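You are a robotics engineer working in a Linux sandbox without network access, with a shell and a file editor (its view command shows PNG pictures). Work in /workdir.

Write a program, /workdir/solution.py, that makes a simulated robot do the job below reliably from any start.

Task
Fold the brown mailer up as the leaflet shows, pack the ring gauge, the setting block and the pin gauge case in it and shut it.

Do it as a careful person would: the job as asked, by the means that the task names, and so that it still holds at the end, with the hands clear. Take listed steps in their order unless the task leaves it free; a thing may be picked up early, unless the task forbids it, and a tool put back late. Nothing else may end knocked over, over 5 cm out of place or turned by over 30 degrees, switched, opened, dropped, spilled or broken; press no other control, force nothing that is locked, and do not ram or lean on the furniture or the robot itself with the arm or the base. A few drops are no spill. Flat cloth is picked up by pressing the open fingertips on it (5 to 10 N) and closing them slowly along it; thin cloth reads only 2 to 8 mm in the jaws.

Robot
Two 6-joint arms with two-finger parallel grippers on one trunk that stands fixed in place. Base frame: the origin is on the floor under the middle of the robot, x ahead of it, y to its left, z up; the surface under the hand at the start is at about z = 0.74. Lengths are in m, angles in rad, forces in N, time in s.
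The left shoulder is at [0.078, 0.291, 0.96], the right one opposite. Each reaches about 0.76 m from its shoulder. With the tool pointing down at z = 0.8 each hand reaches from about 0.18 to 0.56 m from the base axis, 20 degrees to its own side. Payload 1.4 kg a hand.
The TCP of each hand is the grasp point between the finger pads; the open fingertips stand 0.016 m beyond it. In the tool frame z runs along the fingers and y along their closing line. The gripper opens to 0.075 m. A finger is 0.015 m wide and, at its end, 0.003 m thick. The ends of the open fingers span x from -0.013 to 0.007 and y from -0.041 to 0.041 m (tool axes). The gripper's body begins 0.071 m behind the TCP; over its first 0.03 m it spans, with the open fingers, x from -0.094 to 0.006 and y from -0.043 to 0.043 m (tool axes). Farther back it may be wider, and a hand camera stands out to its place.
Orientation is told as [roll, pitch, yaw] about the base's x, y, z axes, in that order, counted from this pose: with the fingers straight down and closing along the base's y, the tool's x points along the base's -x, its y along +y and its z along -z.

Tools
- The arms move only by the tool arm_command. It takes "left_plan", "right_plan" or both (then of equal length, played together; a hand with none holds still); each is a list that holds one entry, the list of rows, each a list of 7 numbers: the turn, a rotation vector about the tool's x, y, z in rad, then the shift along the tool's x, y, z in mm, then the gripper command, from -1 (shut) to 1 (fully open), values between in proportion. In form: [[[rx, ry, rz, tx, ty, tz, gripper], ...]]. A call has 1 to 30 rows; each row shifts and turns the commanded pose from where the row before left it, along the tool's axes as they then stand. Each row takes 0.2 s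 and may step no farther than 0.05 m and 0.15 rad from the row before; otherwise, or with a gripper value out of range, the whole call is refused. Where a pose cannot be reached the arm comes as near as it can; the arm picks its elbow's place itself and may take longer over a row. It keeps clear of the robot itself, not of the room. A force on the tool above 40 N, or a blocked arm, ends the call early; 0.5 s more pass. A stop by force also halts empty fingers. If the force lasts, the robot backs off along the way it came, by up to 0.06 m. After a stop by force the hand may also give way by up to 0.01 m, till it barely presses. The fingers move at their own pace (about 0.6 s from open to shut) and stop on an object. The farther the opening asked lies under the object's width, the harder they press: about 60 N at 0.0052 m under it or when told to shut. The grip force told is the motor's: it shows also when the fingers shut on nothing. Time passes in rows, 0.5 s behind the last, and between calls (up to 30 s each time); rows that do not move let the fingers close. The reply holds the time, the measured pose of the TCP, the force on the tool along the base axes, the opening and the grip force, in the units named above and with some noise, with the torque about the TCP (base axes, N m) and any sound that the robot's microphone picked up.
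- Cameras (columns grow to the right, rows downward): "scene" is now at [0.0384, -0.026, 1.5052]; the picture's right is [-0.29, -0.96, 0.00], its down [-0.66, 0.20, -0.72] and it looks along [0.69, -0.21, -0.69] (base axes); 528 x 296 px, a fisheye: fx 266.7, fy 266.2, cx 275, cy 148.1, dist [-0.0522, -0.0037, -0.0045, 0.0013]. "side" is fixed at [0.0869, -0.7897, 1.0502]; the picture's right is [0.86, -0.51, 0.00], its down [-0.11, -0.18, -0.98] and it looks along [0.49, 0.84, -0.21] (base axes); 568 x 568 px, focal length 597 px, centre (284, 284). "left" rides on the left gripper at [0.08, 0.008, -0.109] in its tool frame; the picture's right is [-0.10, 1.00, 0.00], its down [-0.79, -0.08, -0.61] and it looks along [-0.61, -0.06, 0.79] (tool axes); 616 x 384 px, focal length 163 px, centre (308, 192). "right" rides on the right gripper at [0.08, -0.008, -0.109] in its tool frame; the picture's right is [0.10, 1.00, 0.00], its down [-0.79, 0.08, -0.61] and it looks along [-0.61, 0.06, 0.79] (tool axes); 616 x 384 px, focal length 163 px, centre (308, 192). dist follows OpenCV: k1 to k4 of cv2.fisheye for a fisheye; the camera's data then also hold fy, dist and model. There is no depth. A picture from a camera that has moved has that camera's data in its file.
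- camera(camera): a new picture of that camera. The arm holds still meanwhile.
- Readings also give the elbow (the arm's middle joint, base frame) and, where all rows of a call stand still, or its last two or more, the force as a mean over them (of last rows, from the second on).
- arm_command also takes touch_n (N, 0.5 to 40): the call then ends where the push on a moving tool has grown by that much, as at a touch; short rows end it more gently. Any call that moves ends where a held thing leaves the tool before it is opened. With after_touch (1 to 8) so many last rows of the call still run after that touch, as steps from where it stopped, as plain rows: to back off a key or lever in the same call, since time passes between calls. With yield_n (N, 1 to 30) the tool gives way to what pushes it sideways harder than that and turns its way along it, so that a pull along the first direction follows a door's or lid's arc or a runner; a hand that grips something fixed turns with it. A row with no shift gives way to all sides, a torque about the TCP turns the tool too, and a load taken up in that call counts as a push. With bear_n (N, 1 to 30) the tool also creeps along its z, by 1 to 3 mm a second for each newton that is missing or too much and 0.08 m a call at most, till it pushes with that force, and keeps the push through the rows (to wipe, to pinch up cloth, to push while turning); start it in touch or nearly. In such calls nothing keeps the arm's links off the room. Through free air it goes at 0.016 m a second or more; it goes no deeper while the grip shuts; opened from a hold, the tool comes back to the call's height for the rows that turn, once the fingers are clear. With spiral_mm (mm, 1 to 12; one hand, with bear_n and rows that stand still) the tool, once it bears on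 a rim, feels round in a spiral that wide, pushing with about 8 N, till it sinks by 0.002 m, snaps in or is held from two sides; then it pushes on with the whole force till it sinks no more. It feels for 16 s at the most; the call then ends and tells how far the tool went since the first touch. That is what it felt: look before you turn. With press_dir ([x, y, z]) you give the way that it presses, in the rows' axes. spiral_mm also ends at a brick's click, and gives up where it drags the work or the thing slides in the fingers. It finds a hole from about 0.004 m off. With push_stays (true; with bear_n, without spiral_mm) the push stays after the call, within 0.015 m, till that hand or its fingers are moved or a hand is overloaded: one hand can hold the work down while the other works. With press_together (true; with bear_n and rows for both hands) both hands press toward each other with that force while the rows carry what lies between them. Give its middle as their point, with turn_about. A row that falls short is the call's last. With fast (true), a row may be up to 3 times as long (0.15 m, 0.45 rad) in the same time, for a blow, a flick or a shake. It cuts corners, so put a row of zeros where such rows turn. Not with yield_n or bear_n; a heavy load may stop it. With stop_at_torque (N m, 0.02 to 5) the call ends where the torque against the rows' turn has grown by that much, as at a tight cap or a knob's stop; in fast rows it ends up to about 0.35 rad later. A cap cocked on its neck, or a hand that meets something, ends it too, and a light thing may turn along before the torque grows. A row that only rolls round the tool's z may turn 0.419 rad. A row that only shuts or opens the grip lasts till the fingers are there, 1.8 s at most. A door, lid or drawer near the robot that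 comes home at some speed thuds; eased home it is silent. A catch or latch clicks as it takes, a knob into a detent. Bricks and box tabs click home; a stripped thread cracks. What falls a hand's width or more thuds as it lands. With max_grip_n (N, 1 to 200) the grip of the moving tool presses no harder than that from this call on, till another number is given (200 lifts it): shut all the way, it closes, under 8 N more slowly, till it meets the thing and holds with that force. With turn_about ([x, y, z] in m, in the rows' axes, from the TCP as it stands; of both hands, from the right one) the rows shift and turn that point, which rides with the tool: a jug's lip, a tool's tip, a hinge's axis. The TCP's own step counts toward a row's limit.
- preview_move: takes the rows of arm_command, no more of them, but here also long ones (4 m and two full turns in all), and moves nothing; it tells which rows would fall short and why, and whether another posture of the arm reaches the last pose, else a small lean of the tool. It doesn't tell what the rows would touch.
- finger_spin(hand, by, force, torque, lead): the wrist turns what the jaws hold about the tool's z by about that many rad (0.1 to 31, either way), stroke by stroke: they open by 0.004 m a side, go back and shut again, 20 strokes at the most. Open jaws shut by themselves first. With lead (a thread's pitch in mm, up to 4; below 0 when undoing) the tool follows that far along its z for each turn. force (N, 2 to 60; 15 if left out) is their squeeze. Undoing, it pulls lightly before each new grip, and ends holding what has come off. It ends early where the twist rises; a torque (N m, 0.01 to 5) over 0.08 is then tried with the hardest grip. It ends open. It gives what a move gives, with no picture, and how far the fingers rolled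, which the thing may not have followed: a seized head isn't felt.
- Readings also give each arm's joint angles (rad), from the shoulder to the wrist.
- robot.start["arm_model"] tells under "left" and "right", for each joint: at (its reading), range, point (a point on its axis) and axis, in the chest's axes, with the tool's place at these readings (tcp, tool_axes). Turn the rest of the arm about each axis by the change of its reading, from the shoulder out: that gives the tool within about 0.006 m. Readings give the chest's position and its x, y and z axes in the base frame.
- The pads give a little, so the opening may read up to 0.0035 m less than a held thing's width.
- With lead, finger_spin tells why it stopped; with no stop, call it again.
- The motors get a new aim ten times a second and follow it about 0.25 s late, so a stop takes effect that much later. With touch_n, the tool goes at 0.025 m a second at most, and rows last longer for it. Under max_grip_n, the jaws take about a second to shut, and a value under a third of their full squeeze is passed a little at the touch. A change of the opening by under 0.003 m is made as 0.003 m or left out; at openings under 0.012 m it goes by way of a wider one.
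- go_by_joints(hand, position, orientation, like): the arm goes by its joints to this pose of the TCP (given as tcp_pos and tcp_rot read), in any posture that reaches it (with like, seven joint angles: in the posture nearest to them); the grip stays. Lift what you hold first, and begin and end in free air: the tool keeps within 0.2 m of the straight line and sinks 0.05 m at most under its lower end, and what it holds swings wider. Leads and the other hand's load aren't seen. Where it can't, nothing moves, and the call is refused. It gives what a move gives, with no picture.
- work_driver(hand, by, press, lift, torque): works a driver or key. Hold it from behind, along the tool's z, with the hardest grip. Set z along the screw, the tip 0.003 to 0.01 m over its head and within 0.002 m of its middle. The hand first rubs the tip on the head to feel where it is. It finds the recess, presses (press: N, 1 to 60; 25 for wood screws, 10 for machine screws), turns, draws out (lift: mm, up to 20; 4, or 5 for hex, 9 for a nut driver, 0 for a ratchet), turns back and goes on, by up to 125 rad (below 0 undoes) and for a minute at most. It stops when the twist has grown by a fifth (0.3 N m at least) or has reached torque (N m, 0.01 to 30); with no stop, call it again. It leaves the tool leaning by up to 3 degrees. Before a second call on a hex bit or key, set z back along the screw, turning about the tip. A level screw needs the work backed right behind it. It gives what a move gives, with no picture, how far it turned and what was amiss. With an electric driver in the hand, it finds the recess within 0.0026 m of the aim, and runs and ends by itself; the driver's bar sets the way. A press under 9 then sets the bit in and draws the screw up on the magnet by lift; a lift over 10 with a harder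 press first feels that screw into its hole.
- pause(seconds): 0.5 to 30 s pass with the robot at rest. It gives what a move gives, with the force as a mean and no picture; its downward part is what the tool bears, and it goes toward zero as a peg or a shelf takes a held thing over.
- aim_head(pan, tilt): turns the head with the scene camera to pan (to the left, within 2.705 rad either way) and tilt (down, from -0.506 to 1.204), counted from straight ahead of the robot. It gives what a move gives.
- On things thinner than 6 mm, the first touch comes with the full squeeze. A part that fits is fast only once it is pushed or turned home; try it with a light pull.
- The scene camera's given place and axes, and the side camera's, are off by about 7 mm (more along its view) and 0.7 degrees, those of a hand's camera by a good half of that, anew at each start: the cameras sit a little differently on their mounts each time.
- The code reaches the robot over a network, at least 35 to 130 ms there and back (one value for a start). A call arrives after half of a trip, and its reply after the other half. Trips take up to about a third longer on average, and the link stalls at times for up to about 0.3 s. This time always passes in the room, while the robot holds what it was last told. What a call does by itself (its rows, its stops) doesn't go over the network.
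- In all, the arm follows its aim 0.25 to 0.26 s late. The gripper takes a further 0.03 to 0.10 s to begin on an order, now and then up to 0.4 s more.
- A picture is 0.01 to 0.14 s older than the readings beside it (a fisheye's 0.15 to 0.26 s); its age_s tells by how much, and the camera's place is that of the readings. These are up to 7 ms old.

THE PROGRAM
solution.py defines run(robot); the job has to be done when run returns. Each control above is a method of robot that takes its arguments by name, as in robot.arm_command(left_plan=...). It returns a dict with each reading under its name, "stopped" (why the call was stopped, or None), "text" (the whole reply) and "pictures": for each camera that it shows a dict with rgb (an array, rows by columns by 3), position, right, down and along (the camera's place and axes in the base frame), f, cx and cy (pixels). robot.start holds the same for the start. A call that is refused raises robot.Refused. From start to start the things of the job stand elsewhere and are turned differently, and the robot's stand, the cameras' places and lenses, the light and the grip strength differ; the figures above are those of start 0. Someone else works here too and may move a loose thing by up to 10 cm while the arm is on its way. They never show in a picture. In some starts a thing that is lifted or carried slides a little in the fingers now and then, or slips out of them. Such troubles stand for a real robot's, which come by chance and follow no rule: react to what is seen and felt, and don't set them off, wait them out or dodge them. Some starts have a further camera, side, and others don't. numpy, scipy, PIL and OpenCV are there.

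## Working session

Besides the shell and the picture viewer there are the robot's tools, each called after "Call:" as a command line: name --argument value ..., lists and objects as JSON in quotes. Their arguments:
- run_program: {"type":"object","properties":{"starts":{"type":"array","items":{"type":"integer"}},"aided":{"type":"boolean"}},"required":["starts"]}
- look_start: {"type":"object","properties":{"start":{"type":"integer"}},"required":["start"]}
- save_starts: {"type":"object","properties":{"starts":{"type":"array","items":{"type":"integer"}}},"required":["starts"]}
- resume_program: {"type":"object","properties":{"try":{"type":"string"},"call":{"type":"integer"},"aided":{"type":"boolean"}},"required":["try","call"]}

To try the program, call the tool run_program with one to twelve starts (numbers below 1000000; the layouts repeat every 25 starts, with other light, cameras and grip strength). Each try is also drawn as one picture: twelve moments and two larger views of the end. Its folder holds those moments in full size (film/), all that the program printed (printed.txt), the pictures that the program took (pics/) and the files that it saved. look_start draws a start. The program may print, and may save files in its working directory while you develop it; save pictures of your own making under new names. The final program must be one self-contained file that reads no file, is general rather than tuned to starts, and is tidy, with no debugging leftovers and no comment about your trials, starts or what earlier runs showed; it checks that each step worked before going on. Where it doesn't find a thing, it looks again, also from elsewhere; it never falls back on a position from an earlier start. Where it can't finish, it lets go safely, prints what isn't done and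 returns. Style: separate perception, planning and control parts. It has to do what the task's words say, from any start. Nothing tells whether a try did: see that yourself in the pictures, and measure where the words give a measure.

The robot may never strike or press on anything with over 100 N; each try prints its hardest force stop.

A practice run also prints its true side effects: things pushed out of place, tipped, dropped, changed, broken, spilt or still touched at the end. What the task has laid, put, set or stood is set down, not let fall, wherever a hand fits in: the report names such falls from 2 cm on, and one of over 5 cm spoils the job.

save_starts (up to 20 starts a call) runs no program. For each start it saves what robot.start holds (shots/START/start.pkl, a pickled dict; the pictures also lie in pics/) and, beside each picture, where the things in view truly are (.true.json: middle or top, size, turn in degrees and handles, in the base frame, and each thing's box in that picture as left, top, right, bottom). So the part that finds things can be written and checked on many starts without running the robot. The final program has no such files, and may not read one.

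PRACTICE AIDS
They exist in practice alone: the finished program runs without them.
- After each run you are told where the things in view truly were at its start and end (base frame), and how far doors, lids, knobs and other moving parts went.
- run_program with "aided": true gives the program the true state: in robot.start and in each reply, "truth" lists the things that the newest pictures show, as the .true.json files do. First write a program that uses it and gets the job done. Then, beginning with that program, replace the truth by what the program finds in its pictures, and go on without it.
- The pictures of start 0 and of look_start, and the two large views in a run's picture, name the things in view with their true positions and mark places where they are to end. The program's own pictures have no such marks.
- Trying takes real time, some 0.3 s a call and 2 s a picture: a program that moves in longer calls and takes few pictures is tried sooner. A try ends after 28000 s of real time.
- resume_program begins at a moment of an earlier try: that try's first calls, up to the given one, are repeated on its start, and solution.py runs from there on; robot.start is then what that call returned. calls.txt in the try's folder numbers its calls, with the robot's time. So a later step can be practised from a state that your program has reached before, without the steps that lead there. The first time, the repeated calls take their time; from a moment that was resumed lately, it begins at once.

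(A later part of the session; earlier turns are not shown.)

```bash
cd /workdir && cut -c1-200 runs/128_start105/log.txt
```

```text
#3 | r7 (-10 -187 7) e(-6 1 -1) F(-4 1 15) w64   >> Ro=-0.0 Rt=-0.5
#4 | l15 (-2 268 18) e(-2 -1 -2) F(-2 -1 1) w0   >> Rt=-0.6 Lfe=93.1 Lbe=92.9
#5 | l3 (-2 230 16) e(-3 -1 -2) F(2 1 -1) w0
#6 | l26 (-2 113 102) e(-3 -4 -2) F(-2 2 -1) w75   >> Lt=4.8 Li=42.9 Ri=0.7
#7 | l12 (-2 85 50) e(-12 17 -15) F(-2 3 0) w66 a(4 3 0)   >> F=85.7
#8 | l17 (6 100 18) e(-7 1 -5) F(0 -2 2) w2   >> F=85.4 Li=42.8 Ro=0.0 Lfe=89.1 Lbe=88.9 box=(383 -81 0)
#9 | l4 (12 104 21) e(-4 4 -7) F(0 0 -1) w30   >> Ro=-0.0
#10 | l11 (-20 98 105) e(-5 3 -5) F(0 2 -2) w40
#11 | l16 (0 240 120) e(-1 0 -2) F(-3 1 -1) w70
* look #14 3s box (383 -81 0) err(2 0 2) B=91/0? Lid=-16/0? Lfe=98/89 Lo=2/0 Lt=12/5 Li=31/43
#15 | r10 (-13 -187 57) e(2 1 4) F(-2 1 -1) w64   >> Ro=0.0 Rt=-0.5 Ri=0.5
#16 | r7 (0 -240 120) e(4 -1 3) F(1 1 -2) w70
* look #17 1s box (383 -81 0) err(1 1 1) B=91/0? Lid=-16/0? Lfe=98/89 Li=31/43
#18 | r13 (0 5 12) e(-3 1 -4) F(-1 0 1) w0   >> B=80.9 Lid=-20.9
#19 | r6 (0 5 7) e(-5 -2 -2) F(-1 -2 23) w0   >> Ro=0.1
#20 | l15 (-2 268 18) e(-1 -2 -1) F(-3 -2 2) w0   >> Ro=0.0
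#21 | l3 (-2 230 16) e(-6 -3 -2) F(3 1 -1) w0
#22 | l8 (-2 191 22) e(-3 0 2) F(2 1 -2) w0   >> Lo=5.6 Lt=6.9 Li=47.3
#23 | l4 (-2 185 37) e(-2 0 0) F(2 1 -3) w0   >> Lo=13.8 Lt=7.8 Li=50.3
#24 | l4 (-2 178 51) e(0 0 -1) F(2 2 0) w0   >> Lo=12.1 Lt=11.3 Li=71.4
#25 | l4 (-2 168 63) e(0 -1 2) F(3 1 -2) w0   >> Lo=10.3 Lt=13.3 Li=84.1
#26 | l4 (-2 156 73) e(-2 0 0) F(1 1 -2) w0   >> Lo=10.6 Lt=14.4 Li=90.1
#27 | l4 (-2 143 82) e(-1 0 0) F(-1 2 -1) w0   >> Lo=13.2 Lt=14.8 Li=94.7
#28 | l4 (-2 129 87) e(-2 -4 2) F(1 0 -2) w0   >> Lo=0.3 Lt=4.2 Li=49.1
#29 | l2 (-2 121 89) e(-1 -5 4) F(-1 0 -1) w0
#30 | l2 (-2 129 87) e(-2 -3 2) F(3 -1 0) w0
#31 | l2 (-2 143 82) e(-5 -2 -3) F(-2 0 2) w0
#32 | l2 (-2 156 73) e(-5 -3 -2) F(2 0 1) w0   >> Lt=4.3
#33 | l2 (-2 168 63) e(-2 -2 1) F(-3 0 1) w0
#34 | l2 (-2 178 51) e(1 -3 3) F(0 0 2) w0
#35 | l2 (-2 185 37) e(1 -2 3) F(-2 0 3) w0   >> Lo=0.0 Lt=3.9 Li=42.3
#36 | l8 (-2 275 35) e(-1 0 -1) F(-3 -2 1) w0   >> Lt=3.4 Li=37.6
#37 | l15 (0 280 120) e(0 -2 0) F(4 0 0) w70
#38 | r9 (0 5 57) e(-1 1 0) F(0 0 -2) w0   >> Rw=-1.2 Lid=-20.8
#39 | r11 (0 -240 120) e(-1 0 -4) F(1 0 0) w70   >> Ri=0.4
* look #40 1s box (383 -81 0) err(1 2 2) B=91/81 Lfe=98/89 Lt=12/3
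#41 | r9 (-10 -187 12) e(-2 2 -3) F(1 1 1) w67
#42 | r7 (-10 -187 7) e(-3 1 -1) F(0 -1 21) w67   >> Ro=-0.0 Ri=0.6 box=(384 -82 0)
* look #45 2s box (384 -82 0) err(0 2 2) B=91/81? Lfe=98/89? Lo=0/0 Lt=12/3 Li=30/38
#46 | l15 (-2 268 18) e(-3 1 -3) F(-4 -1 2) w0   >> Rt=-0.6 Ri=0.7
#47 | l3 (-2 230 16) e(-5 -1 -2) F(2 1 -3) w0
#48 | l9 (-2 193 54) e(-3 -1 1) F(2 0 -2) w0   >> Lo=6.4 Lt=7.1 Li=57.4 Ro=2.0 box=(384 -82 0)t2
#49 | l4 (-2 174 79) e(1 -2 2) F(-1 1 -1) w10   >> Lo=10.8 Lt=11.7 Li=80.0 Ro=1.6 Rt=-0.7 Ri=0.8
#50 | l4 (-2 160 91) e(0 -3 4) F(-3 2 0) w46   >> Lo=8.4 Lt=10.1 Li=73.6 Ro=0.8 Rt=-0.8 Ri=0.9 box=(384 -82 0)t1
#51 | l5 (-2 136 100) e(0 0 -2) F(-3 2 -1) w75   >> Lo=9.1 Lt=10.8 Li=77.3
#52 | l4 (-2 113 102) e(-3 0 -4) F(-2 1 0) w75   >> Lo=0.5 Lt=4.5 Li=49.4 Ro=-0.0 box=(384 -82 0)
#53 | l12 (-2 85 50) e(-11 16 -13) F(0 1 2) w66 a(3 2 0)   >> Li=49.1
#54 | l17 (6 100 18) e(-7 0 -7) F(0 -2 1) w2   >> Rt=-0.7 Ri=0.8 Lfe=88.3 Lbe=88.0
#55 | l4 (12 104 21) e(-6 6 -9) F(-2 0 -1) w30   >> Rt=-0.8 Ri=0.9 Lfe=88.5 Lbe=88.2
#56 | l7 (38 110 28) e(-3 0 -1) F(2 -1 -1) w36   >> Lw=2.2
#57 | l8 (38 110 17) e(-7 4 -8) F(0 2 14) w36   >> Lfe=89.3 Lbe=87.5 B=80.3
#58 | l15 (38 110 17) e(-2 -10 -6) F(-2 -1 11) w2   >> Lo=0.1 Lt=4.6 Li=48.7 Lfe=93.3 Lbe=91.1 B=80.0 box=(383 -81 0)
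#59 | l7 (38 110 17) e(-3 -9 -7) F(-2 0 15) w2   >> Lbe=91.4 B=80.1
#60 | l17 (38 110 17) e(-3 -6 -7) F(-3 0 17) w16   >> Rfe=88.2 Lfe=88.1 Lbe=93.1 B=80.2
#61 | l8 (38 110 17) e(-4 -8 -8) F(-5 0 23) w2   >> Lo=0.2 Lfe=91.4 Lbe=92.4 B=80.5 box=(384 -82 0)
#62 | l17 (38 110 17) e(-3 -4 -8) F(-4 1 23) w16   >> Lfe=81.6
#63 | l8 (38 110 17) e(-4 -6 -11) F(-3 -1 27) w2   >> Lfe=92.1 Lbe=92.3 B=80.8
#64 | l17 (38 110 17) e(-2 -1 -11) F(-2 -2 24) w15   >> Li=48.5 Ro=-0.7 Rt=-0.3 Lfe=88.3 Lbe=90.8
#65 | l8 (38 110 17) e(-3 -4 -13) F(-4 0 24) w2   >> Lo=0.3 Li=48.4 Ro=-0.0 Rt=-0.6 Ri=0.7 Lfe=91.5 Lbe=92.1 B=80.6 box=(384 -81 0)
#66 | l17 (38 110 17) e(-3 0 -12) F(-3 0 26) w16   >> Lo=0.4 Rt=-0.7 Ri=0.8 Lfe=87.4 Lbe=92.2
#67 | l8 (38 110 17) e(-3 -4 -14) F(-5 0 27) w2   >> Rt=-0.8 Lfe=91.9 Lbe=92.5 B=81.0
#68 | l17 (38 110 17) e(-2 1 -13) F(-3 0 27) w16   >> Ri=0.9 Lfe=84.9
#69 | l8 (38 110 17) e(-2 -4 -14) F(-3 -1 25) w2   >> Rbe=88.3 Rt=-0.7 Ri=0.8 Lfe=92.0 Lbe=92.6
#70 | l17 (38 110 17) e(-2 1 -13) F(-2 -2 26) w16   >> Rt=-0.8 Ri=0.9 Lfe=86.0 Lbe=92.7
#71 | l8 (38 110 17) e(-1 -4 -14) F(-4 0 28) w2   >> Lo=0.3 Ri=0.8 Lfe=92.1 B=81.3
#72 | l17 (38 110 17) e(-1 1 -13) F(-4 0 27) w16   >> Ri=0.9 Lfe=86.8
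#73 | l8 (38 110 17) e(0 -4 -14) F(-5 0 28) w2 a(0 -3 1)   >> Lfe=92.4 Lbe=93.1 B=81.8
#74 | l17 (38 110 17) e(0 0 -13) F(-1 -1 27) w16 a(1 -3 1)   >> Lfe=86.5 B=81.7
#75 | l8 (38 110 17) e(0 -4 -14) F(-3 -1 28) w2 a(0 -3 2)   >> Lfe=93.2 Lbe=93.6 B=82.1
#76 | l17 (38 110 17) e(0 1 -13) F(-4 0 28) w16 a(1 -3 1)   >> Lfe=88.8 Lbe=93.1
#77 | l8 (38 110 17) e(1 -4 -14) F(-3 0 28) w2 a(0 -3 1)   >> Lfe=93.2 Lbe=93.3 B=82.5
#78 | l17 (38 110 17) e(1 -1 -13) F(-2 -1 27) w16 a(1 -3 1)   >> Lo=0.2 Li=48.3 Lfe=85.8 Lbe=93.1 B=82.4
#79 | l8 (38 110 17) e(2 -4 -14) F(-3 -1 26) w2 a(0 -3 2)   >> Lfe=93.3 Lbe=93.5 B=82.6
#80 | l17 (38 110 17) e(3 2 -14) F(-1 -1 27) w15 a(1 -3 1)   >> Li=48.2 Ro=-0.7 Rt=-0.3 Lfe=86.9 Lbe=89.7 B=82.4
#81 | l8 (38 110 17) e(3 1 -14) F(0 -2 27) w8 a(1 -3 1)   >> Ro=-0.6 Lfe=88.2 Lbe=85.6 B=81.9
#82 | l17 (38 110 17) e(4 2 -14) F(1 -3 28) w15 a(2 -3 1)   >> Lo=0.1 Li=48.0 Ro=-0.5 Rt=-0.4 Ri=0.8 Lfe=87.5 Lbe=89.3 B=81.2 box=(384 -80 0)
#83 | l8 (38 110 17) e(3 1 -14) F(-2 -1 28) w8 a(2 -3 1)   >> Lo=0.2 Rt=-0.3 Lfe=88.3 Lbe=86.2 B=81.1
#84 | l17 (38 110 17) e(4 2 -14) F(-1 0 28) w14 a(2 -4 1)   >> Ro=-0.6 Lfe=86.9 Lbe=90.2 B=80.7
#85 | l8 (38 110 17) e(4 -2 -14) F(-2 0 26) w3 a(1 -4 1)   >> Lo=0.3 Ro=-0.0 Rt=-0.6 Ri=0.6 Lfe=91.1 Lbe=92.0 B=79.9
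#86 | l17 (38 110 17) e(4 3 -15) F(0 -1 28) w15 a(2 -4 1)   >> Lo=0.2 Li=47.9 Ro=-0.7 Rt=-0.3 Ri=0.9 Lfe=88.6 Lbe=92.8 B=79.8
#87 | l12 (38 110 30) e(0 2 -2) F(0 1 -3) w40   >> Lo=0.3 Li=47.8 Ro=-0.0 Rt=-0.8 Lfe=80.3 Lbe=87.2
#88 | l11 (-20 98 105) e(-1 -2 0) F(1 0 -2) w40   >> F=85.8
#89 | l16 (0 240 120) e(0 -1 -1) F(-1 0 0) w71   >> Rw=-1.1
* look #92 2s box (384 -80 0) err(0 3 2) B=91/80? Lfe=98/80 Lo=3/0 Lt=98/5 Li=90/48
* end {'front': 85.8, 'left outer': 0.3, 'left ridge': 4.6, 'left inner': 47.8, 'left wing': 2.2, 'right front ear': 88.2, 'right back ear': 88.3, 'right outer': -0.0, 'right ridge': -0.8, 'right inne
```

```bash
cd /workdir; ls; ls src dev; wc -l src/*.py dev/final_125.py; cat dev/b.sh
```

```text
dev
pics
runs
shots
solution.py
src
start0
dev:
b.sh
benches.pkl
benches.py
cal075.pkl
calfit.py
cam.py
clr.py
dev_123.py
dry.py
dry2.py
dry_b.py
ed.py
final_113.py
final_124.py
final_125.py
flatfit.py
geo.py
handview.py
hooks.py
kin.py
l.sh
last.sh
layouts.py
load.py
m.png
old
opt.py
probe.py
probe_an.py
py.sh
reach.py
rep.py
replay.py
s.sh
sheet.py
side.py
srch.py
stiff.py
stiff2.py
t_cal.py
t_cal2.py
t_ear.py
t_gauge.py
t_inbox.py
t_items.py
t_ov.py
t_refind.py
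tabmap.py
unused.py
wrap.py
x1.py
x_back.py
x_raw.py
x_roll.py

src:
a_kin.py
b_model.py
c_see.py
c_see2.py
c_see3.py
d_plan.py
d_plan2.py
e_control.py
f_job.py
   149 src/a_kin.py
   127 src/b_model.py
   222 src/c_see.py
   120 src/c_see2.py
    60 src/c_see3.py
   576 src/d_plan.py
   104 src/d_plan2.py
   173 src/e_control.py
   537 src/f_job.py
  2046 dev/final_125.py
  4114 total
#!/bin/bash
# b.sh final | b.sh TRUTH(0/1) ["stop after step"] [experiment file]
cd /workdir; export LC_ALL=C
if [ "$1" = final ]; then cat src/*.py > solution.py; else (cat src/*.py; echo "USE_TRUTH, STOP_AFTER = $1, '$2'"; cat dev/hooks.py $3) > solution.py; fi
python3 -c "import ast;ast.parse(open('/workdir/solution.py').read())"; wc -l solution.py
```

```bash
cd /workdir; cat src/d_plan.py
```

```text
# ----------------------------------------------------------------------------------------------------------------
# Planning: strokes in the box frame. All are told for the left hand; the right hand plays them mirrored.
# ----------------------------------------------------------------------------------------------------------------

UP, NO_FORCE, MIRROR = vec(0, 0, 1), vec(0, 0, 0), vec(1, -1, 1)
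OPEN = 75.0
PAD = 7                 # half the width of a fingertip
HINGE_X, WALL_Y, WALL_HEIGHT, LID_LENGTH = 61.5, 100, 74.5, 119


class Way(namedtuple('Way', 'tip R width force', defaults=(0.0, NO_FORCE))):
    """A waypoint: the point between the fingertips, the tool's axes, the opening and the force to press with."""

    def shifted(self, *shift):
        return self._replace(tip=self.tip + shift)

    def pressing(self, *force):
        return self._replace(force=vec(*force))

    def opened(self, width):
        return self._replace(width=float(width))

    def out_of(self, frame):
        """The same waypoint, given in a frame, told in that frame's parent."""
        return Way(frame.point(self.tip), frame.R @ self.R, self.width, frame.R @ self.force)

    def for_hand(self, hand):
        flip = MIRROR if hand == 'right' else np.ones(3)
        return Way(self.tip * flip, self.R * np.outer(flip, flip), self.width, self.force * flip)

    def toward(self, other, part):
        spin = Rotation.from_matrix(self.R.T @ other.R).as_rotvec()
        return Way(self.tip + (other.tip - self.tip) * part, self.R @ Rotation.from_rotvec(spin * part).as_matrix(),
                   self.width + (other.width - self.width) * part, self.force + (other.force - self.force) * part)

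    def joints(self, hand):
        return inverse(hand, Frame(self.tip - self.R @ FINGERTIP, self.R))

    def within_reach(self, hand):
        """The same waypoint, leaned as little as is needed to keep the joints off their ends."""
        way = self
        for _ in range(20):
            if way.joints(hand)[1] > 4:
                break
            leaned = (way._replace(R=turn(axis, step) @ way.R) for axis in range(3) for step in (-1.5, 1.5))
            way = max(leaned, key=lambda way: way.joints(hand)[1])
        return way


# step: mm a row. grip: the most that the jaws may press. stray: how far from its aim the tip may end.
# dwell: seconds to stay at the end, since a crease takes time to set.
Stroke = namedtuple('Stroke', 'step ways grip stray dwell', defaults=(None, None, None))


def attitude(camera, out, back):
    """Tool axes. camera: where the hand's camera stands (180 toward the robot, 90 toward the hand's own side);
    out and back: how far the hand leans to its own side and toward the robot."""
    return turn(0, -out) @ turn(1, -back) @ turn(2, camera - 180) @ TOOL_DOWN


def way(tip, lean, width=0, force=NO_FORCE):
    return Way(vec(*tip), attitude(*lean), float(width), vec(*force))


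def sweep(first, last, step):
    return np.linspace(first, last, int(np.ceil(abs(last - first) / step)) + 1)


PARK = way((370, 345, 265), (180, -12, 15))                 # in the table frame: out of the head camera's view
LOOK_OUT = way((340, 250, 220), (180, 0, 20), OPEN)         # in the table frame: a second place to look from
STANDBY = way((0, 240, 120), (110, 28, 8), 70)
CALIBRATION_WAYS = [way(tip, lean, OPEN) for tip, lean in (
    ((20, 170, 110), (180, 0, 0)), ((50, 60, 90), (180, 10, 30)), ((60, 180, 100), (180, 55, 12)),
    ((0, 60, 100), (235, 30, 15)), ((10, 40, 80), (140, 15, 25)), ((-40, 110, 90), (90, 10, 10)),
    ((10, 190, 110), (90, 42, 0)), ((70, 180, 100), (72, 45, 22)), ((70, 130, 130), (100, 65, 8)))]


def work_places(bench):
    """Where the blank has to lie to raise its lid, and where for all the rest: clear of the leaflet, the table's
    edge, the wall and the robot's own beam."""
    y = min(0, bench.left - 500)
    return [flat_frame(x, y, 0) for x in (min(max(335, bench.near + 35), bench.far - 335), max(375, bench.near + 70))]


# --- holding and dragging the flat parts

def touch_down(x, y, lean, width, force):
    """The waypoint with the lowest corner of the fingertips on flat card."""
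    axes = attitude(*lean)
    return Way(vec(x, y, CARD + PAD * abs(axes[2, 0]) + (width / 2 + 3) * abs(axes[2, 1])), axes, width, vec(*force))


HOLDS = {'lid': touch_down(190, 5, (160, 35, 30), 0, (0, -3, -12)),
         'base against the back': touch_down(0, -10, (90, 30, 10), 0, (0, 0, -16)),
         'base near the beam': touch_down(0, -10, (90, 30, 3), 0, (0, 0, -16)),
         'base against the front': touch_down(5, 0, (125, 40, -10), 0, (-3, 0, -16)),
         'floor': touch_down(0, -5, (90, 33, 3), 0, (0, 0, -14)),
         'side': touch_down(-10, 187, (90, 41, 0), 65, (0, 0, -16))}
DRAG_FORCE = vec(0, 0, -5)


def drag_hold(hand, box):
    """Where a hand presses on the blank to drag it, in the table frame."""
    hold = touch_down(ramp(box.p[0], 320, 20, 350, 0), 135, (80, 20, 0), 0, DRAG_FORCE).for_hand(hand)
    return hold._replace(tip=box.point(hold.tip))


def plan_hold(hold):
    free = hold.pressing(0, 0, 0)
    return [Stroke(30, [free.shifted(0, 0, z) for z in (100, 42, 5)]),
            Stroke(10, [hold.pressing(0, 0, hold.force[2]), hold])]


def plan_release(hold):
    free = hold.pressing(0, 0, 0)
    return [Stroke(15, [free.shifted(0, 0, z) for z in (0, 8, 50)]), Stroke(30, [free.shifted(0, 0, 100), STANDBY])]


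def drag_leg(aims, tips, box, goal):
    """The next table-frame waypoints of two hands that press on the blank and drag it toward a goal."""
    def shifts(frame):
        return {hand: frame.point(box.local(tip)) - tip for hand, tip in tips.items()}
    part = min(1, 30 / max(np.linalg.norm(shift) for shift in shifts(goal).values()))
    leg = shifts(flat_frame(*(flat_pose(box) + part * (flat_pose(goal) - flat_pose(box)))))
    return {hand: [aims[hand].shifted(*shift).pressing(*(DRAG_FORCE + 2.5 * shift / max(np.linalg.norm(shift), 8)))]
            for hand, shift in leg.items()}


def close_together(box, other, slack):
    return (np.abs(flat_pose(box) - flat_pose(other)) < slack * vec(5, 9, 2)).all()


def carried_along(box, before, after):
    """Where the blank is once two fingertips on it have gone from some places to others."""
    a, b = (np.array([tips[hand] * [1, 1, 0] for hand in SIDE]) for tips in (before, after))
    spin = turn(2, atan2(*(b[0] - b[1])[1::-1]) - atan2(*(a[0] - a[1])[1::-1]))
    return Frame(b.mean(0) - spin @ a.mean(0), spin).then(box)


# --- lifting a flap off the table by its cut edge, with the inner face of one open finger

def edge_way(hinge, outward, angle, radius, lean, width, lift=0, inward=0, down=0, deep=0):
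    """lift, inward and down are forces; deep is how far the fingertip reaches past the edge."""
    radial, normal = outward * cos(angle) + UP * sin(angle), UP * cos(angle) - outward * sin(angle)
    axes = attitude(*lean)
    to_middle = -axes[:, 1] * np.sign(axes[:, 1] @ outward)
    tip = hinge + radius * radial + to_middle * width / 2 + axes[:, 2] * deep + UP * PAD * abs(axes[2, 0])
    return Way(tip, axes, width, normal * lift - radial * inward - UP * down)


def plan_catch(edge, angle, length, down, inward):
    """Brings the finger to the edge of a flap: along the table if the flap lies on or near it."""
    down *= ramp(angle, 2, 1, 4, 0.3, 9, 0.3, 10, 0)
    beside = edge(angle, length + 8)
    slide = [edge(angle, length + 8 * (1 - k), down=down * (0.7 + 0.3 * k), inward=inward * k)
             for k in sweep(0, 1, 0.125)]
    return [Stroke(30, [beside.shifted(0, 0, 60), beside.shifted(0, 0, 8)]),
            Stroke(5, [beside] + slide + slide[-1:] * 2 + [edge(angle, length, down=down / 2, inward=inward)])]


def gap_under(angle, length):
    """How far a fingertip can reach below the edge of a flap that has been lifted before."""
    return np.clip(length * sin(angle), 0, 11)


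def plan_wing_lift(angle):
    """Bends the lid's wing up, so that fingers can slide under the lid."""
    def edge(a, radius=65.5, **forces):
        lean = (180, 7 + 0.3 * a, 20)
        return edge_way(vec(203, 92, 0), vec(0, 1, 0), a, radius, lean, 70, deep=gap_under(angle, 65), **forces)

    def rise(first, last):
        return [edge(a, inward=ramp(a, 20, 8, 50, 5.6), lift=ramp(a, 0, 0, 14, 3)) for a in sweep(first, last, 5)]
    off = edge(25, 76)
    return [Stroke(30, [way((150, 190, 100), (180, 7, 20), 70)]), *plan_catch(edge, angle, 65.5, 6, 8),
            Stroke(8, rise(angle, 30), stray=22), Stroke(8, rise(30, 66)),
            Stroke(8, [edge(40, inward=4, lift=1), edge(25, inward=1), *(off.shifted(0, 0, z) for z in (0, 15, 50))]),
            Stroke(30, [STANDBY])]


def front_edge(angle, radius, y, width, out=5, **more):
    lean = (90, out, ramp(angle, 20, 22, 45, 24, 90, 10, 136, 8, 160, 0))
    return edge_way(vec(-HINGE_X, y, 0), vec(-1, 0, 0), angle, radius, lean, width, **more)


ABOVE_FRONT = way((-100, 150, 125), (90, 15, 7), 50)


def under_front(angle, radius=73, **forces):
    return front_edge(angle, radius, 60, ramp(angle, 25, OPEN, 50, 42), 10, deep=ramp(angle, 35, 19, 70, 14), **forces)


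def plan_front_wait():
    waiting = under_front(24).shifted(-22, 0, -2)._replace(R=attitude(90, 10, 11))
    return [Stroke(30, [ABOVE_FRONT, waiting.shifted(0, 0, 70), waiting.shifted(0, 0, 20)]), Stroke(10, [waiting])]


def on_lid(angle):
    return way(vec(HINGE_X, 30, HINGE_Z) + turn(1, -angle) @ vec(140, 0, 5.5), (110, 22, 22))


def plan_rock(back, front):
    """Presses the raised lid back a little: the blank rocks on the back wall's foot, and its front leaves the table."""
    return [Stroke(30, [way((40, 150, 160), (110, 25, 15)), on_lid(back + 12)]),
            Stroke(6, [on_lid(back - ramp(front, 8, 14, 22, 9))])]


def plan_front_lift():
    rise = [under_front(a, inward=ramp(a, 30, 4, 55, 4, 80, 0), lift=ramp(a, 30, 3.5, 70, 4.5))
            for a in sweep(24, 85, 5)]
    return [Stroke(7, rise),
            Stroke(10, [under_front(70), under_front(55), under_front(42), under_front(42, 84), under_front(48, 110)]),
            Stroke(30, [ABOVE_FRONT, STANDBY])]


def plan_front_crease(angle):
    """Folds the front wall far over, since card springs about halfway back."""
    def push(a, force):
        radius, width, deep = ramp(a, 75, 73, 105, 58), ramp(a, 80, 40, 130, 50), ramp(a, 75, 13, 105, 0)
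        inward = min(force, ramp(a, 50, 0, 60, 2.5, 100, 2.5, 115, 0))
        return front_edge(a, radius, -45, width, 26, lift=force, deep=deep, inward=inward)
    start = min(angle, 60) - 5
    return [Stroke(30, [ABOVE_FRONT, push(start, 0).shifted(-8, 0, 50)]),
            Stroke(12, [push(start, 0).shifted(-8, 0, 0)]),
            Stroke(8, [push(a, ramp(a, start, 0, 80, 4)) for a in sweep(start, 134, 7)]),
            Stroke(4, [push(150, 19)] * 4 + [push(146, 11)], dwell=8),
            Stroke(10, [push(a, ramp(a, 70, 0, 136, 4)) for a in sweep(134, 55, 8)]),
            Stroke(30, [push(55, 0).shifted(-5, 0, 50), ABOVE_FRONT, STANDBY])]


def side_edge_height(hand, angles):
    inner = PANELS[f'{hand} inner']
    return panel_frames(flat_frame(0, 0, 0), angles)[f'{hand} inner'].point(vec(*inner.outline[-1], 0))[2]


def plan_curl(height):
    """Bends the inner side wall, whose edge is at some height, further up, so that fingers can slide under it."""
    angle = ramp(height, 0, 0, 26, 20)

    def edge(a, radius=75, **forces):
        lean = (180, ramp(a, 0, 8, 50, 23, 84, 20), 22)
        return edge_way(vec(-12, 179, 0), vec(0, 1, 0), a, radius, lean, 45, deep=gap_under(angle, 75), **forces)
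    rise = [edge(a, inward=ramp(a, 25, 7, 50, 5, 84, 3), lift=ramp(a, 0, 0, 20, 2.2)) for a in sweep(angle, 84, 4)]
    return [*plan_catch(edge, angle, 75, 2.5, 9), Stroke(8, rise),
            Stroke(8, [edge(67, inward=2, lift=1), edge(50, inward=1), edge(34), edge(34, 95)]),
            Stroke(30, [STANDBY.shifted(0, 40, 0)])]


# --- the back wall and the lid, pushed from behind

def behind_back(angle, radius, y, lean, force=0):
    radial, normal = vec(cos(angle), 0, sin(angle)), vec(-sin(angle), 0, cos(angle))
    tip = vec(HINGE_X, y, HINGE_Z) + radius * radial - ramp(angle, 0, 1.4, 60, 4, 120, 3, 180, 1.4) * normal
    return way(tip, lean, 0, force * normal)


def plan_back_lift():
    """Slides shut fingers under the raised wing and the lid, and lifts them with the back wall."""
    def push(a, force):
        lean = (ramp(a, 15, 203, 45, 180), ramp(a, 10, 58, 25, 66, 100, 60), ramp(a, 0, 10, 60, 5, 90, 0))
        return behind_back(a, ramp(a, 0, 140, 90, 135), ramp(a, 25, 83, 60, 72), lean, force)
    lean = (203, 54, 10)
    return [Stroke(30, [way((190, 200, 80), (180, 40, 15)), way((200, 185, 30), lean)]),
            Stroke(10, [way((200, 175, 11), lean), way((200, 122, 10), lean)]),
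            Stroke(7, [way((200, 98, 12), (203, 56, 10)), way((199, 84, 18), (203, 58, 10), 0, (0, 0, 1))]),
            Stroke(4, [push(15, 2)]),
            Stroke(10, [push(a, 2) for a in sweep(20, 86, 5)]), Stroke(15, [push(a, 0) for a in sweep(75, 35, 10)]),
            Stroke(30, [push(35, 0).shifted(0, 140, 0), way((100, 260, 130), (170, 45, 10)), STANDBY])]


def plan_back_crease(angle, fully):
    """Pushes the lid over toward the front; fully, it slides down to the back wall and presses that over too."""
    def push(a, force=0):
        lean = (180, ramp(a, 55, 63, 120, 58, 150, 45), ramp(a, 0, 10, 60, 5, 90, 0))
        return behind_back(a, ramp(a, 55, 140, 95, 165), ramp(a, 55, 70, 95, 30), lean, force)

    def press(a, force):
        return behind_back(a, 57, 20, (95, 28, -5), force)
    start = min(angle, 75) - 12
    aside = [way((100, 260, 130), (170, 45, 10)), push(start)._replace(tip=push(start).tip * [1, 0, 1] + [0, 205, 0])]
    strokes = [Stroke(30, aside), Stroke(15, [push(start)]),
               Stroke(10, [push(a, ramp(a, 50, 0, 100, 1.5)) for a in sweep(start, 125, 5)])]
    if fully:
        slide = [behind_back(130, 155, 20, (145, 48, 0), 1.5), behind_back(133, 120, 20, (110, 36, 0), 2),
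                 behind_back(134, 85, 20, (100, 30, -3), 3), press(134, 4)]
        strokes += [Stroke(10, slide), Stroke(4, [press(148, 20)] * 4 + [press(142, 6)], dwell=8),
                    Stroke(8, [press(138, 3)]), Stroke(15, slide[::-1])]
    end = push(65 if fully else 50)
    return strokes + [Stroke(18, [push(a) for a in sweep(125, 65 if fully else 50, 10)]),
                      Stroke(30, [end.shifted(0, 145, 0), aside[0], STANDBY])]


def plan_back_upright():
    def push(a, y=132, force=0):
        return behind_back(a, 140, y, (180, 52, 10), force)
    return [Stroke(30, [way((70, 250, 90), (175, 50, 15)), push(52, 210), push(52)]),
            Stroke(8, [push(75), push(95, force=1)]), Stroke(5, [push(72)]),
            Stroke(30, [push(70, 210), way((70, 250, 130), (160, 45, 10)), STANDBY])]


def plan_front_upright():
    def at(x, z, force=0):
        return way((x, 60, z), (95, 22, 8), 0, (force, 0, 0))
    return [Stroke(30, [way((-80, 170, 120), (95, 25, 8)), at(-112, 95), at(-112, 52)]),
            Stroke(6, [at(-85, 54, 0.5), at(-62, 56, 1.5)]), Stroke(4, [at(-86, 56)]),
            Stroke(30, [at(-92, 110), STANDBY])]


def plan_lid_push(y, z, x):
    """Bends the upright lid, or its wing, backward."""
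    def at(x, y, force=0):
        return way((x, y, z), (180, ramp(y, 0, 22, 60, 10), 58), 0, (force, 0, 0))
    return [Stroke(30, [at(0, 190), at(20, y)]), Stroke(8, [at(x, y, 3)]), Stroke(10, [at(30, y)]),
            Stroke(30, [at(0, 190), STANDBY])]


# --- the ears

def plan_ear(end):
    """Folds the front (end -1) or back (end 1) ear in, right over to its wall."""
    def lean(a):
        if end < 0:
            return (ramp(a, 0, 253, 45, 240, 90, 240, 135, 100, 180, 90), ramp(a, 0, 36, 60, 42, 135, 45, 180, 32),
                    ramp(a, 0, 7, 40, 16, 90, 16, 112, 24, 135, 0, 180, -18))
        return (ramp(a, 90, 195, 135, 62), ramp(a, 40, 58, 60, 54, 150, 50),
                ramp(a, 0, 30, 30, 34, 90, 34, 110, 38, 135, 24, 150, 22, 180, 28))

    def push(a, force=0, radius=44, gap=0, height=22, least_lean=0):
        wall = ramp(a, 60, 80, 150, 72)
        up, inward = vec(end * cos(wall), 0, sin(wall)), vec(-end * sin(wall), 0, cos(wall))
        radial, normal = vec(0, cos(a), 0) + sin(a) * inward, vec(0, -sin(a), 0) + cos(a) * inward
        tip = vec(end * HINGE_X, WALL_Y, HINGE_Z) + height * up + radius * radial - (6 + gap) * normal
        return way(tip, lean(max(a, least_lean)), 0, force * normal)
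    beside, behind = (push(0, radius=radius, gap=36).shifted(0, 0, 10) for radius in (95, 44))
    turn_round = way((-20, 245, 100), (200, 38, 15)) if end < 0 else way((70, 265, 100), (185, 48, 22))
    back_out = [push(a, ramp(a, 100, 0, 178, 1), least_lean=140) for a in sweep(170, 60, 7.5)]
    return [Stroke(30, [turn_round, beside.shifted(0, 15, 25), beside]), Stroke(15, [behind]),
            Stroke(7, [push(a, 2) for a in sweep(0, 178, 7.5)]), Stroke(6, back_out),
            Stroke(20, [push(50, radius=90, height=30, least_lean=140)]),
            Stroke(30, [way((0, 230, 70), (100, 48, 8)), STANDBY])]


def over_ears(x, z, width, down=0):
    return way((x, 98, z), (180, 0, 28), width, (0, 0, -down))


def plan_ear_clamp():
    """Pinches the back ear lightly and draws it down, which stands the back wall upright; then grips it."""
    x = 15
    held = over_ears(x, 11, 0).pressing(-2, 0, -14)
    return [Stroke(30, [way((-25, 200, 120), (180, 5, 25), 40), over_ears(-30, 110, 40), over_ears(x - 15, 80, 40)]),
            Stroke(12, [over_ears(x, 27, 40)]), Stroke(4, [over_ears(x, 27, 12)]),
            Stroke(3, [over_ears(x, 27, 0)] * 6, grip=6),
            Stroke(3, [over_ears(x, 14, 0, 3), over_ears(x, 11, 0, 7), over_ears(x, 11, 0, 11)]),
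            Stroke(3, [held] * 4, grip=200)]


def plan_wall_clamp():
    def at(z, width, down=0):
        return way((5, WALL_Y, z), (180, 0, 24), width, (0, 0, -down))
    return [Stroke(30, [way((-25, 200, 120), (180, 5, 25), 40), at(110, 40).shifted(-25, 0, 0)]),
            Stroke(10, [at(70, 40), at(30, 40), at(26, 20)]), Stroke(4, [at(26, 0)] * 3 + [at(26, 0, 12)])]


def plan_unclamp(clamp):
    free = clamp.pressing(0, 0, 0)
    return [Stroke(5, [free, free.opened(34).shifted(0, 0, 2)], grip=200),
            Stroke(10, [over_ears(-5, 45, 34), over_ears(-20, 105, 34)]),
            Stroke(30, [way((-25, 200, 120), (180, 5, 25), 40), STANDBY])]


# --- the side walls

def side_finger(y, z, out, back, width, force=(0, 0)):
    """The waypoint that has the tip of the inner finger at y and z."""
    return way((-2, y + cos(out) * width / 2, z - sin(out) * width / 2), (180, out, back), width, (0, *force))


def under_side(a, reach, out, width):
    """The finger under the inner half of a side wall, at some reach from its fold; a is the outer half's angle."""
    slope = a + ramp(a, 0, 36, 20, 45)
    y = 103.3 + 78 * cos(a) + reach * cos(slope) + 4 * sin(slope)
    z = HINGE_Z + 78 * sin(a) + reach * sin(slope) - 4 * cos(slope)
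    return side_finger(y, z, out, ramp(a, 0, 10, 50, 22), width, (-1.2 * sin(slope), 1.2 * cos(slope)))


SIDE_APPROACH = [Stroke(30, [side_finger(285, 60, 30, 0, 0), side_finger(268, 18, 48, 0, 0)]),
                 Stroke(15, [side_finger(230, 16, 48, 0, 0)])]


def plan_side_crease():
    """Lifts a side wall close to its fold, which creases even a stiff foot. The base has to be held down."""
    rise = [under_side(a, 12, ramp(a, 20, 54, 75, 40), 0) for a in sweep(5, 75, 5)]
    return [*SIDE_APPROACH, Stroke(7, rise), Stroke(12, rise[:2:-1] + [side_finger(275, 35, 45, 5, 0)]),
            Stroke(30, [side_finger(295, 100, 30, 5, 0), STANDBY.shifted(0, 40, 0)])]


def plan_roll():
    """Raises the curled side wall with one finger, rolls its inner half over the ears and pinches both halves."""
    def rise(a):
        return under_side(a, ramp(a, 70, 30, 90, 42), ramp(a, 15, 48, 70, 15), ramp(a, 35, 0, 75, OPEN))

    def over(a):
        radius, force = ramp(a, 90, 52, 170, 56), ramp(a, 120, 3, 160, 1)
        y, z = WALL_Y - radius * sin(a) + 3 * cos(a), 76 + radius * cos(a) + 2 * sin(a)
        width = min(OPEN, 105 - y + ramp(a, 100, 26, 125, 10, 150, 0))
        return side_finger(y, z, ramp(a, 30, 15, 90, 3, 150, 0), 22, width, (-force * cos(a), -force * sin(a)))

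    return [*SIDE_APPROACH, Stroke(10, [rise(a) for a in sweep(5, 90, 5)]),
            Stroke(8, [over(a) for a in sweep(60, 120, 10)]),
            Stroke(4, [over(a) for a in sweep(125, 170, 5)] + [wall_pinch(0)] * 4)]


def wall_pinch(width, z=18):
    return way((6, WALL_Y, z), (180, 0, 24), width)


WALL_LET_GO = [Stroke(4, [wall_pinch(30, 21).shifted(6, 4, 0)])]


RIDGE_CONTACT = vec(6, 0, -62)      # where the root of the fingers meets the wall's ridge, in the tool frame
RIDGE_FORCES = 17, 23, 27, 29, 30, 30, 31, 31, 32, 32, 33, 33, 34, 34


def on_ridge(z, width, down=0):
    return way((38, 110, z), (180, -4, 36), width, (0, 0, -down))


def plan_ridge_press():
    """Presses on the ridge while the fingers close slowly on the wall."""
    return [Stroke(4, [on_ridge(28, 36)]), Stroke(3, [on_ridge(19, 36), on_ridge(17, 36, 12), on_ridge(17, 36, 12)]),
            Stroke(2, [on_ridge(17, width, 12) for width in (32, 28, 28, 24, 24, 20, 20, 16, 16, 12, 12, 0, 0)])]


def plan_ridge_cycle(force):
    """Pinching leads the tabs to their slots; with the pinch eased, the ears under the ridge can settle."""
    return [Stroke(3, [on_ridge(17, 0, force)] * 6), Stroke(3, [on_ridge(17, 16, force)] * 15)]


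def plan_ridge_release():
    return [Stroke(4, [on_ridge(17, 40, 10), on_ridge(30, 40)]),
            Stroke(10, [over_ears(5, 60, 40), over_ears(-20, 105, 40)]),
            Stroke(30, [way((-25, 200, 120), (180, 5, 25), 40), STANDBY])]


# --- the lid

def lid_frame(lid):
    """z runs up the lid, x out of its outer face."""
    return Frame(vec(HINGE_X, 0, WALL_HEIGHT), turn(1, -lid))


def tuck_frame(lid, tuck):
    return lid_frame(lid).then(Frame(vec(0, 0, LID_LENGTH), turn(1, -tuck)))


def bearing(way, down):
    return way._replace(force=way.force - down * UP)


def tuck_clamp_way(lid, width, y=58):
    return way((0, y, 32), (90, 52, 0), width).out_of(tuck_frame(lid, 16))


def beside_tuck(lid, y, x):
    clamp = tuck_clamp_way(lid, OPEN, y)
    return clamp.shifted(x - clamp.tip[0], 0, 0.3 * (y - 58))


def plan_tuck_clamp(lid, angles):
    """Takes the flat tuck flap where the angles show it, and draws the lid to an angle."""
    x = panel_frames(flat_frame(0, 0, 0), angles)['tuck'].point(vec(298, 0, HINGE_Z))[0]
    shut = tuck_clamp_way(lid, 0)
    return [Stroke(30, [way((40, 260, 220), (120, 40, 15), OPEN), beside_tuck(lid, 130, x)]),
            Stroke(12, [beside_tuck(lid, 58, x)]),
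            Stroke(4, [shut, shut, bearing(shut, 10)])]


def plan_tuck_unclamp(lid):
    shut = tuck_clamp_way(lid, 0)
    clear = beside_tuck(lid, 130, shut.tip[0] + 12)
    return [Stroke(8, [shut, shut.opened(30)]), Stroke(15, [clear, clear.shifted(-15, 60, -20)])]


def wing_way(lid, a, force=0, radius=None, gap=0):
    """One finger pushes the wing from behind; the other then passes behind the lid, and both pinch wing and lid."""
    radius = radius or ramp(a, 60, 44, 130, 32)
    x = -radius * sin(a) + ramp(a, 0, 5 + gap, 60, 3, 90, 0, 130, -2)
    y = 92 + radius * cos(a) + ramp(a, 0, 0, 60, 3, 90, 1.4, 180, 0)
    width = ramp(a, 0, 24, 60, 54, 100, 52, 125, 42) if a < 125 else (a < 178) * max(ramp(a, 125, 12, 160, 1.4) - x, 0)
    lean = (90, ramp(y, 60, 74, 150, 66), ramp(y, 100, 0, 140, 3, 200, 12))
    return way((x + width / 2, y, 38), lean, width, (-cos(a) * force, -sin(a) * force, 0)).out_of(lid_frame(lid))


def plan_wing_approach(lid):
    return [Stroke(30, [way((60, 280, 150), (120, 40, 15), 30), wing_way(lid, 0, radius=100, gap=20),
                        wing_way(lid, 0, gap=20)]),
            Stroke(8, [wing_way(lid, 0)])]


def wing_fold_ways(lid):
    fold = [wing_way(lid, a, ramp(a, 0, 0, 15, 4, 110, 4.5, 140, 0)) for a in sweep(7.5, 180, 7.5)]
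    return fold + [wing_way(lid, 180)] * 3


def plan_wing_release(lid):
    return [Stroke(4, [wing_way(lid, 180)]),
            Stroke(8, [wing_way(lid, a) for a in sweep(172.5, 60, 7.5)] + [wing_way(lid, 50, radius=100)]),
            Stroke(30, [way((0, 230, 150), (90, 40, 25))])]


def plan_wing_trim(lid):
    """A wing sets too far in while it is held; this pushes it out again, to come to rest square to the lid."""
    def at(x, y, force=NO_FORCE):
        return way((x, y, 55), (90, 4, 66), 0, force).out_of(lid_frame(lid))

    def push(a, force):
        return at(-48 * sin(a) - 9 * cos(a), 92 + 48 * cos(a) - 9 * sin(a), force * vec(cos(a), sin(a), 0))
    return [Stroke(30, [at(-105, 170), at(-95, 45)]), Stroke(10, [at(-46, 45)]),
            Stroke(5, [push(a, ramp(a, 70, 4, 100, 3, 115, 0)) for a in sweep(115, 70, 9)]),
            Stroke(10, [push(100, 0), at(-95, 72)]), Stroke(30, [at(-105, 170), STANDBY])]


def astride(point, tilt, width, force):
    """A hand that comes from the side, with its closing line tilted in the box's x-z plane and centred on a point."""
    return way((0, 0, PAD * sin(35)), (90, 35, 0), width).out_of(Frame(point, turn(1, -tilt))).pressing(*force)


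def tuck_way(lid, tuck, tilt, width=None, gap=0, reach=44, clear=0, fold=0, pull=0, close=0):
    """One finger on the outside of the tuck flap, the other behind the lid. fold presses on the flap, pull along the
    lid and close on it."""
    flap, top = tuck_frame(lid, tuck), lid_frame(lid)
    if width is None:
        width = min((HINGE_Z + reach * sin(tuck) - HINGE_Z * cos(tuck)) / cos(lid - tilt) + gap, OPEN)
    middle = flap.point([HINGE_Z + clear, 0, reach]) + vec(cos(tilt), 0, sin(tilt)) * width / 2
    return astride(middle, tilt, width, -fold * flap.R[:, 0] - pull * top.R[:, 2] - close * top.R[:, 0])


def plan_tuck_fold(lid):
    above = tuck_way(lid, 0, 22, 10, reach=95, clear=25).shifted(0, 60, 0)
    fold = [tuck_way(lid, a, ramp(a, 0, 22, 110, 8), ramp(a, 0, 10, 60, 56), reach=ramp(a, 0, 50, 50, 44),
                     clear=ramp(a, 0, 12, 40, 4, 80, 1, 100, 0), fold=ramp(a, 0, 0, 15, 4.5)) for a in sweep(0, 110, 5)]
    return [Stroke(30, [way((40, 230, 240), (90, 40, 20), 20), above, tuck_way(lid, 0, 22, 10, reach=52, clear=25)]),
            Stroke(6, fold)]


def on_shut_lid(lid, tilt, width, force):
    top = lid_frame(lid)
    middle = top.point([HINGE_Z, 0, LID_LENGTH - 45]) - vec(cos(tilt), 0, sin(tilt)) * width / 2
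    return astride(middle, tilt, width, -force * top.R[:, 0])


BESIDE_LID = way((0, 250, 170), (110, 25, 10), OPEN)


def plan_lid_approach():
    return [Stroke(30, [BESIDE_LID, on_shut_lid(50, 15, OPEN, 0)])]


def plan_lid_press():
    """Presses the lid home and keeps it there until its crease has set."""
    home = [on_shut_lid(a, ramp(a, 70, 25, 90, 15), OPEN, ramp(a, 70, 3, 90, 8)) for a in sweep(70, 90, 4)]
    return [Stroke(4, home + [on_shut_lid(90, 15, OPEN, 10)] * 2, grip=200, dwell=18),
            Stroke(8, [on_shut_lid(a, 15, OPEN, 0) for a in (90, 75, 50)]), Stroke(30, [BESIDE_LID, STANDBY])]


def plan_lid_swing(lid):
    """Swings the lid down with the tuck flap pinched to it, and lets the flap in behind the front wall."""
    def swing(a, squeeze=0):
        held = tuck_way(a, ramp(a, 0, 110, 20, 116), ramp(a, lid, 8, 10, 0, 30, 2, 66, 32), gap=ramp(a, lid, 12, 15, 0),
                        pull=ramp(a, 0, 3, 35, 0.5), close=ramp(a, 15, 0, 40, 1))
        return held.opened(held.width - squeeze)
    return [Stroke(5, [swing(a) for a in sweep(lid, 38, 4)[1:]]), Stroke(2, [swing(38, 9)] * 6, grip=12),
            Stroke(4, [swing(a, 9) for a in sweep(38, 66, 3)]), Stroke(3, [on_shut_lid(67, 30, 55, 2)])]
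```

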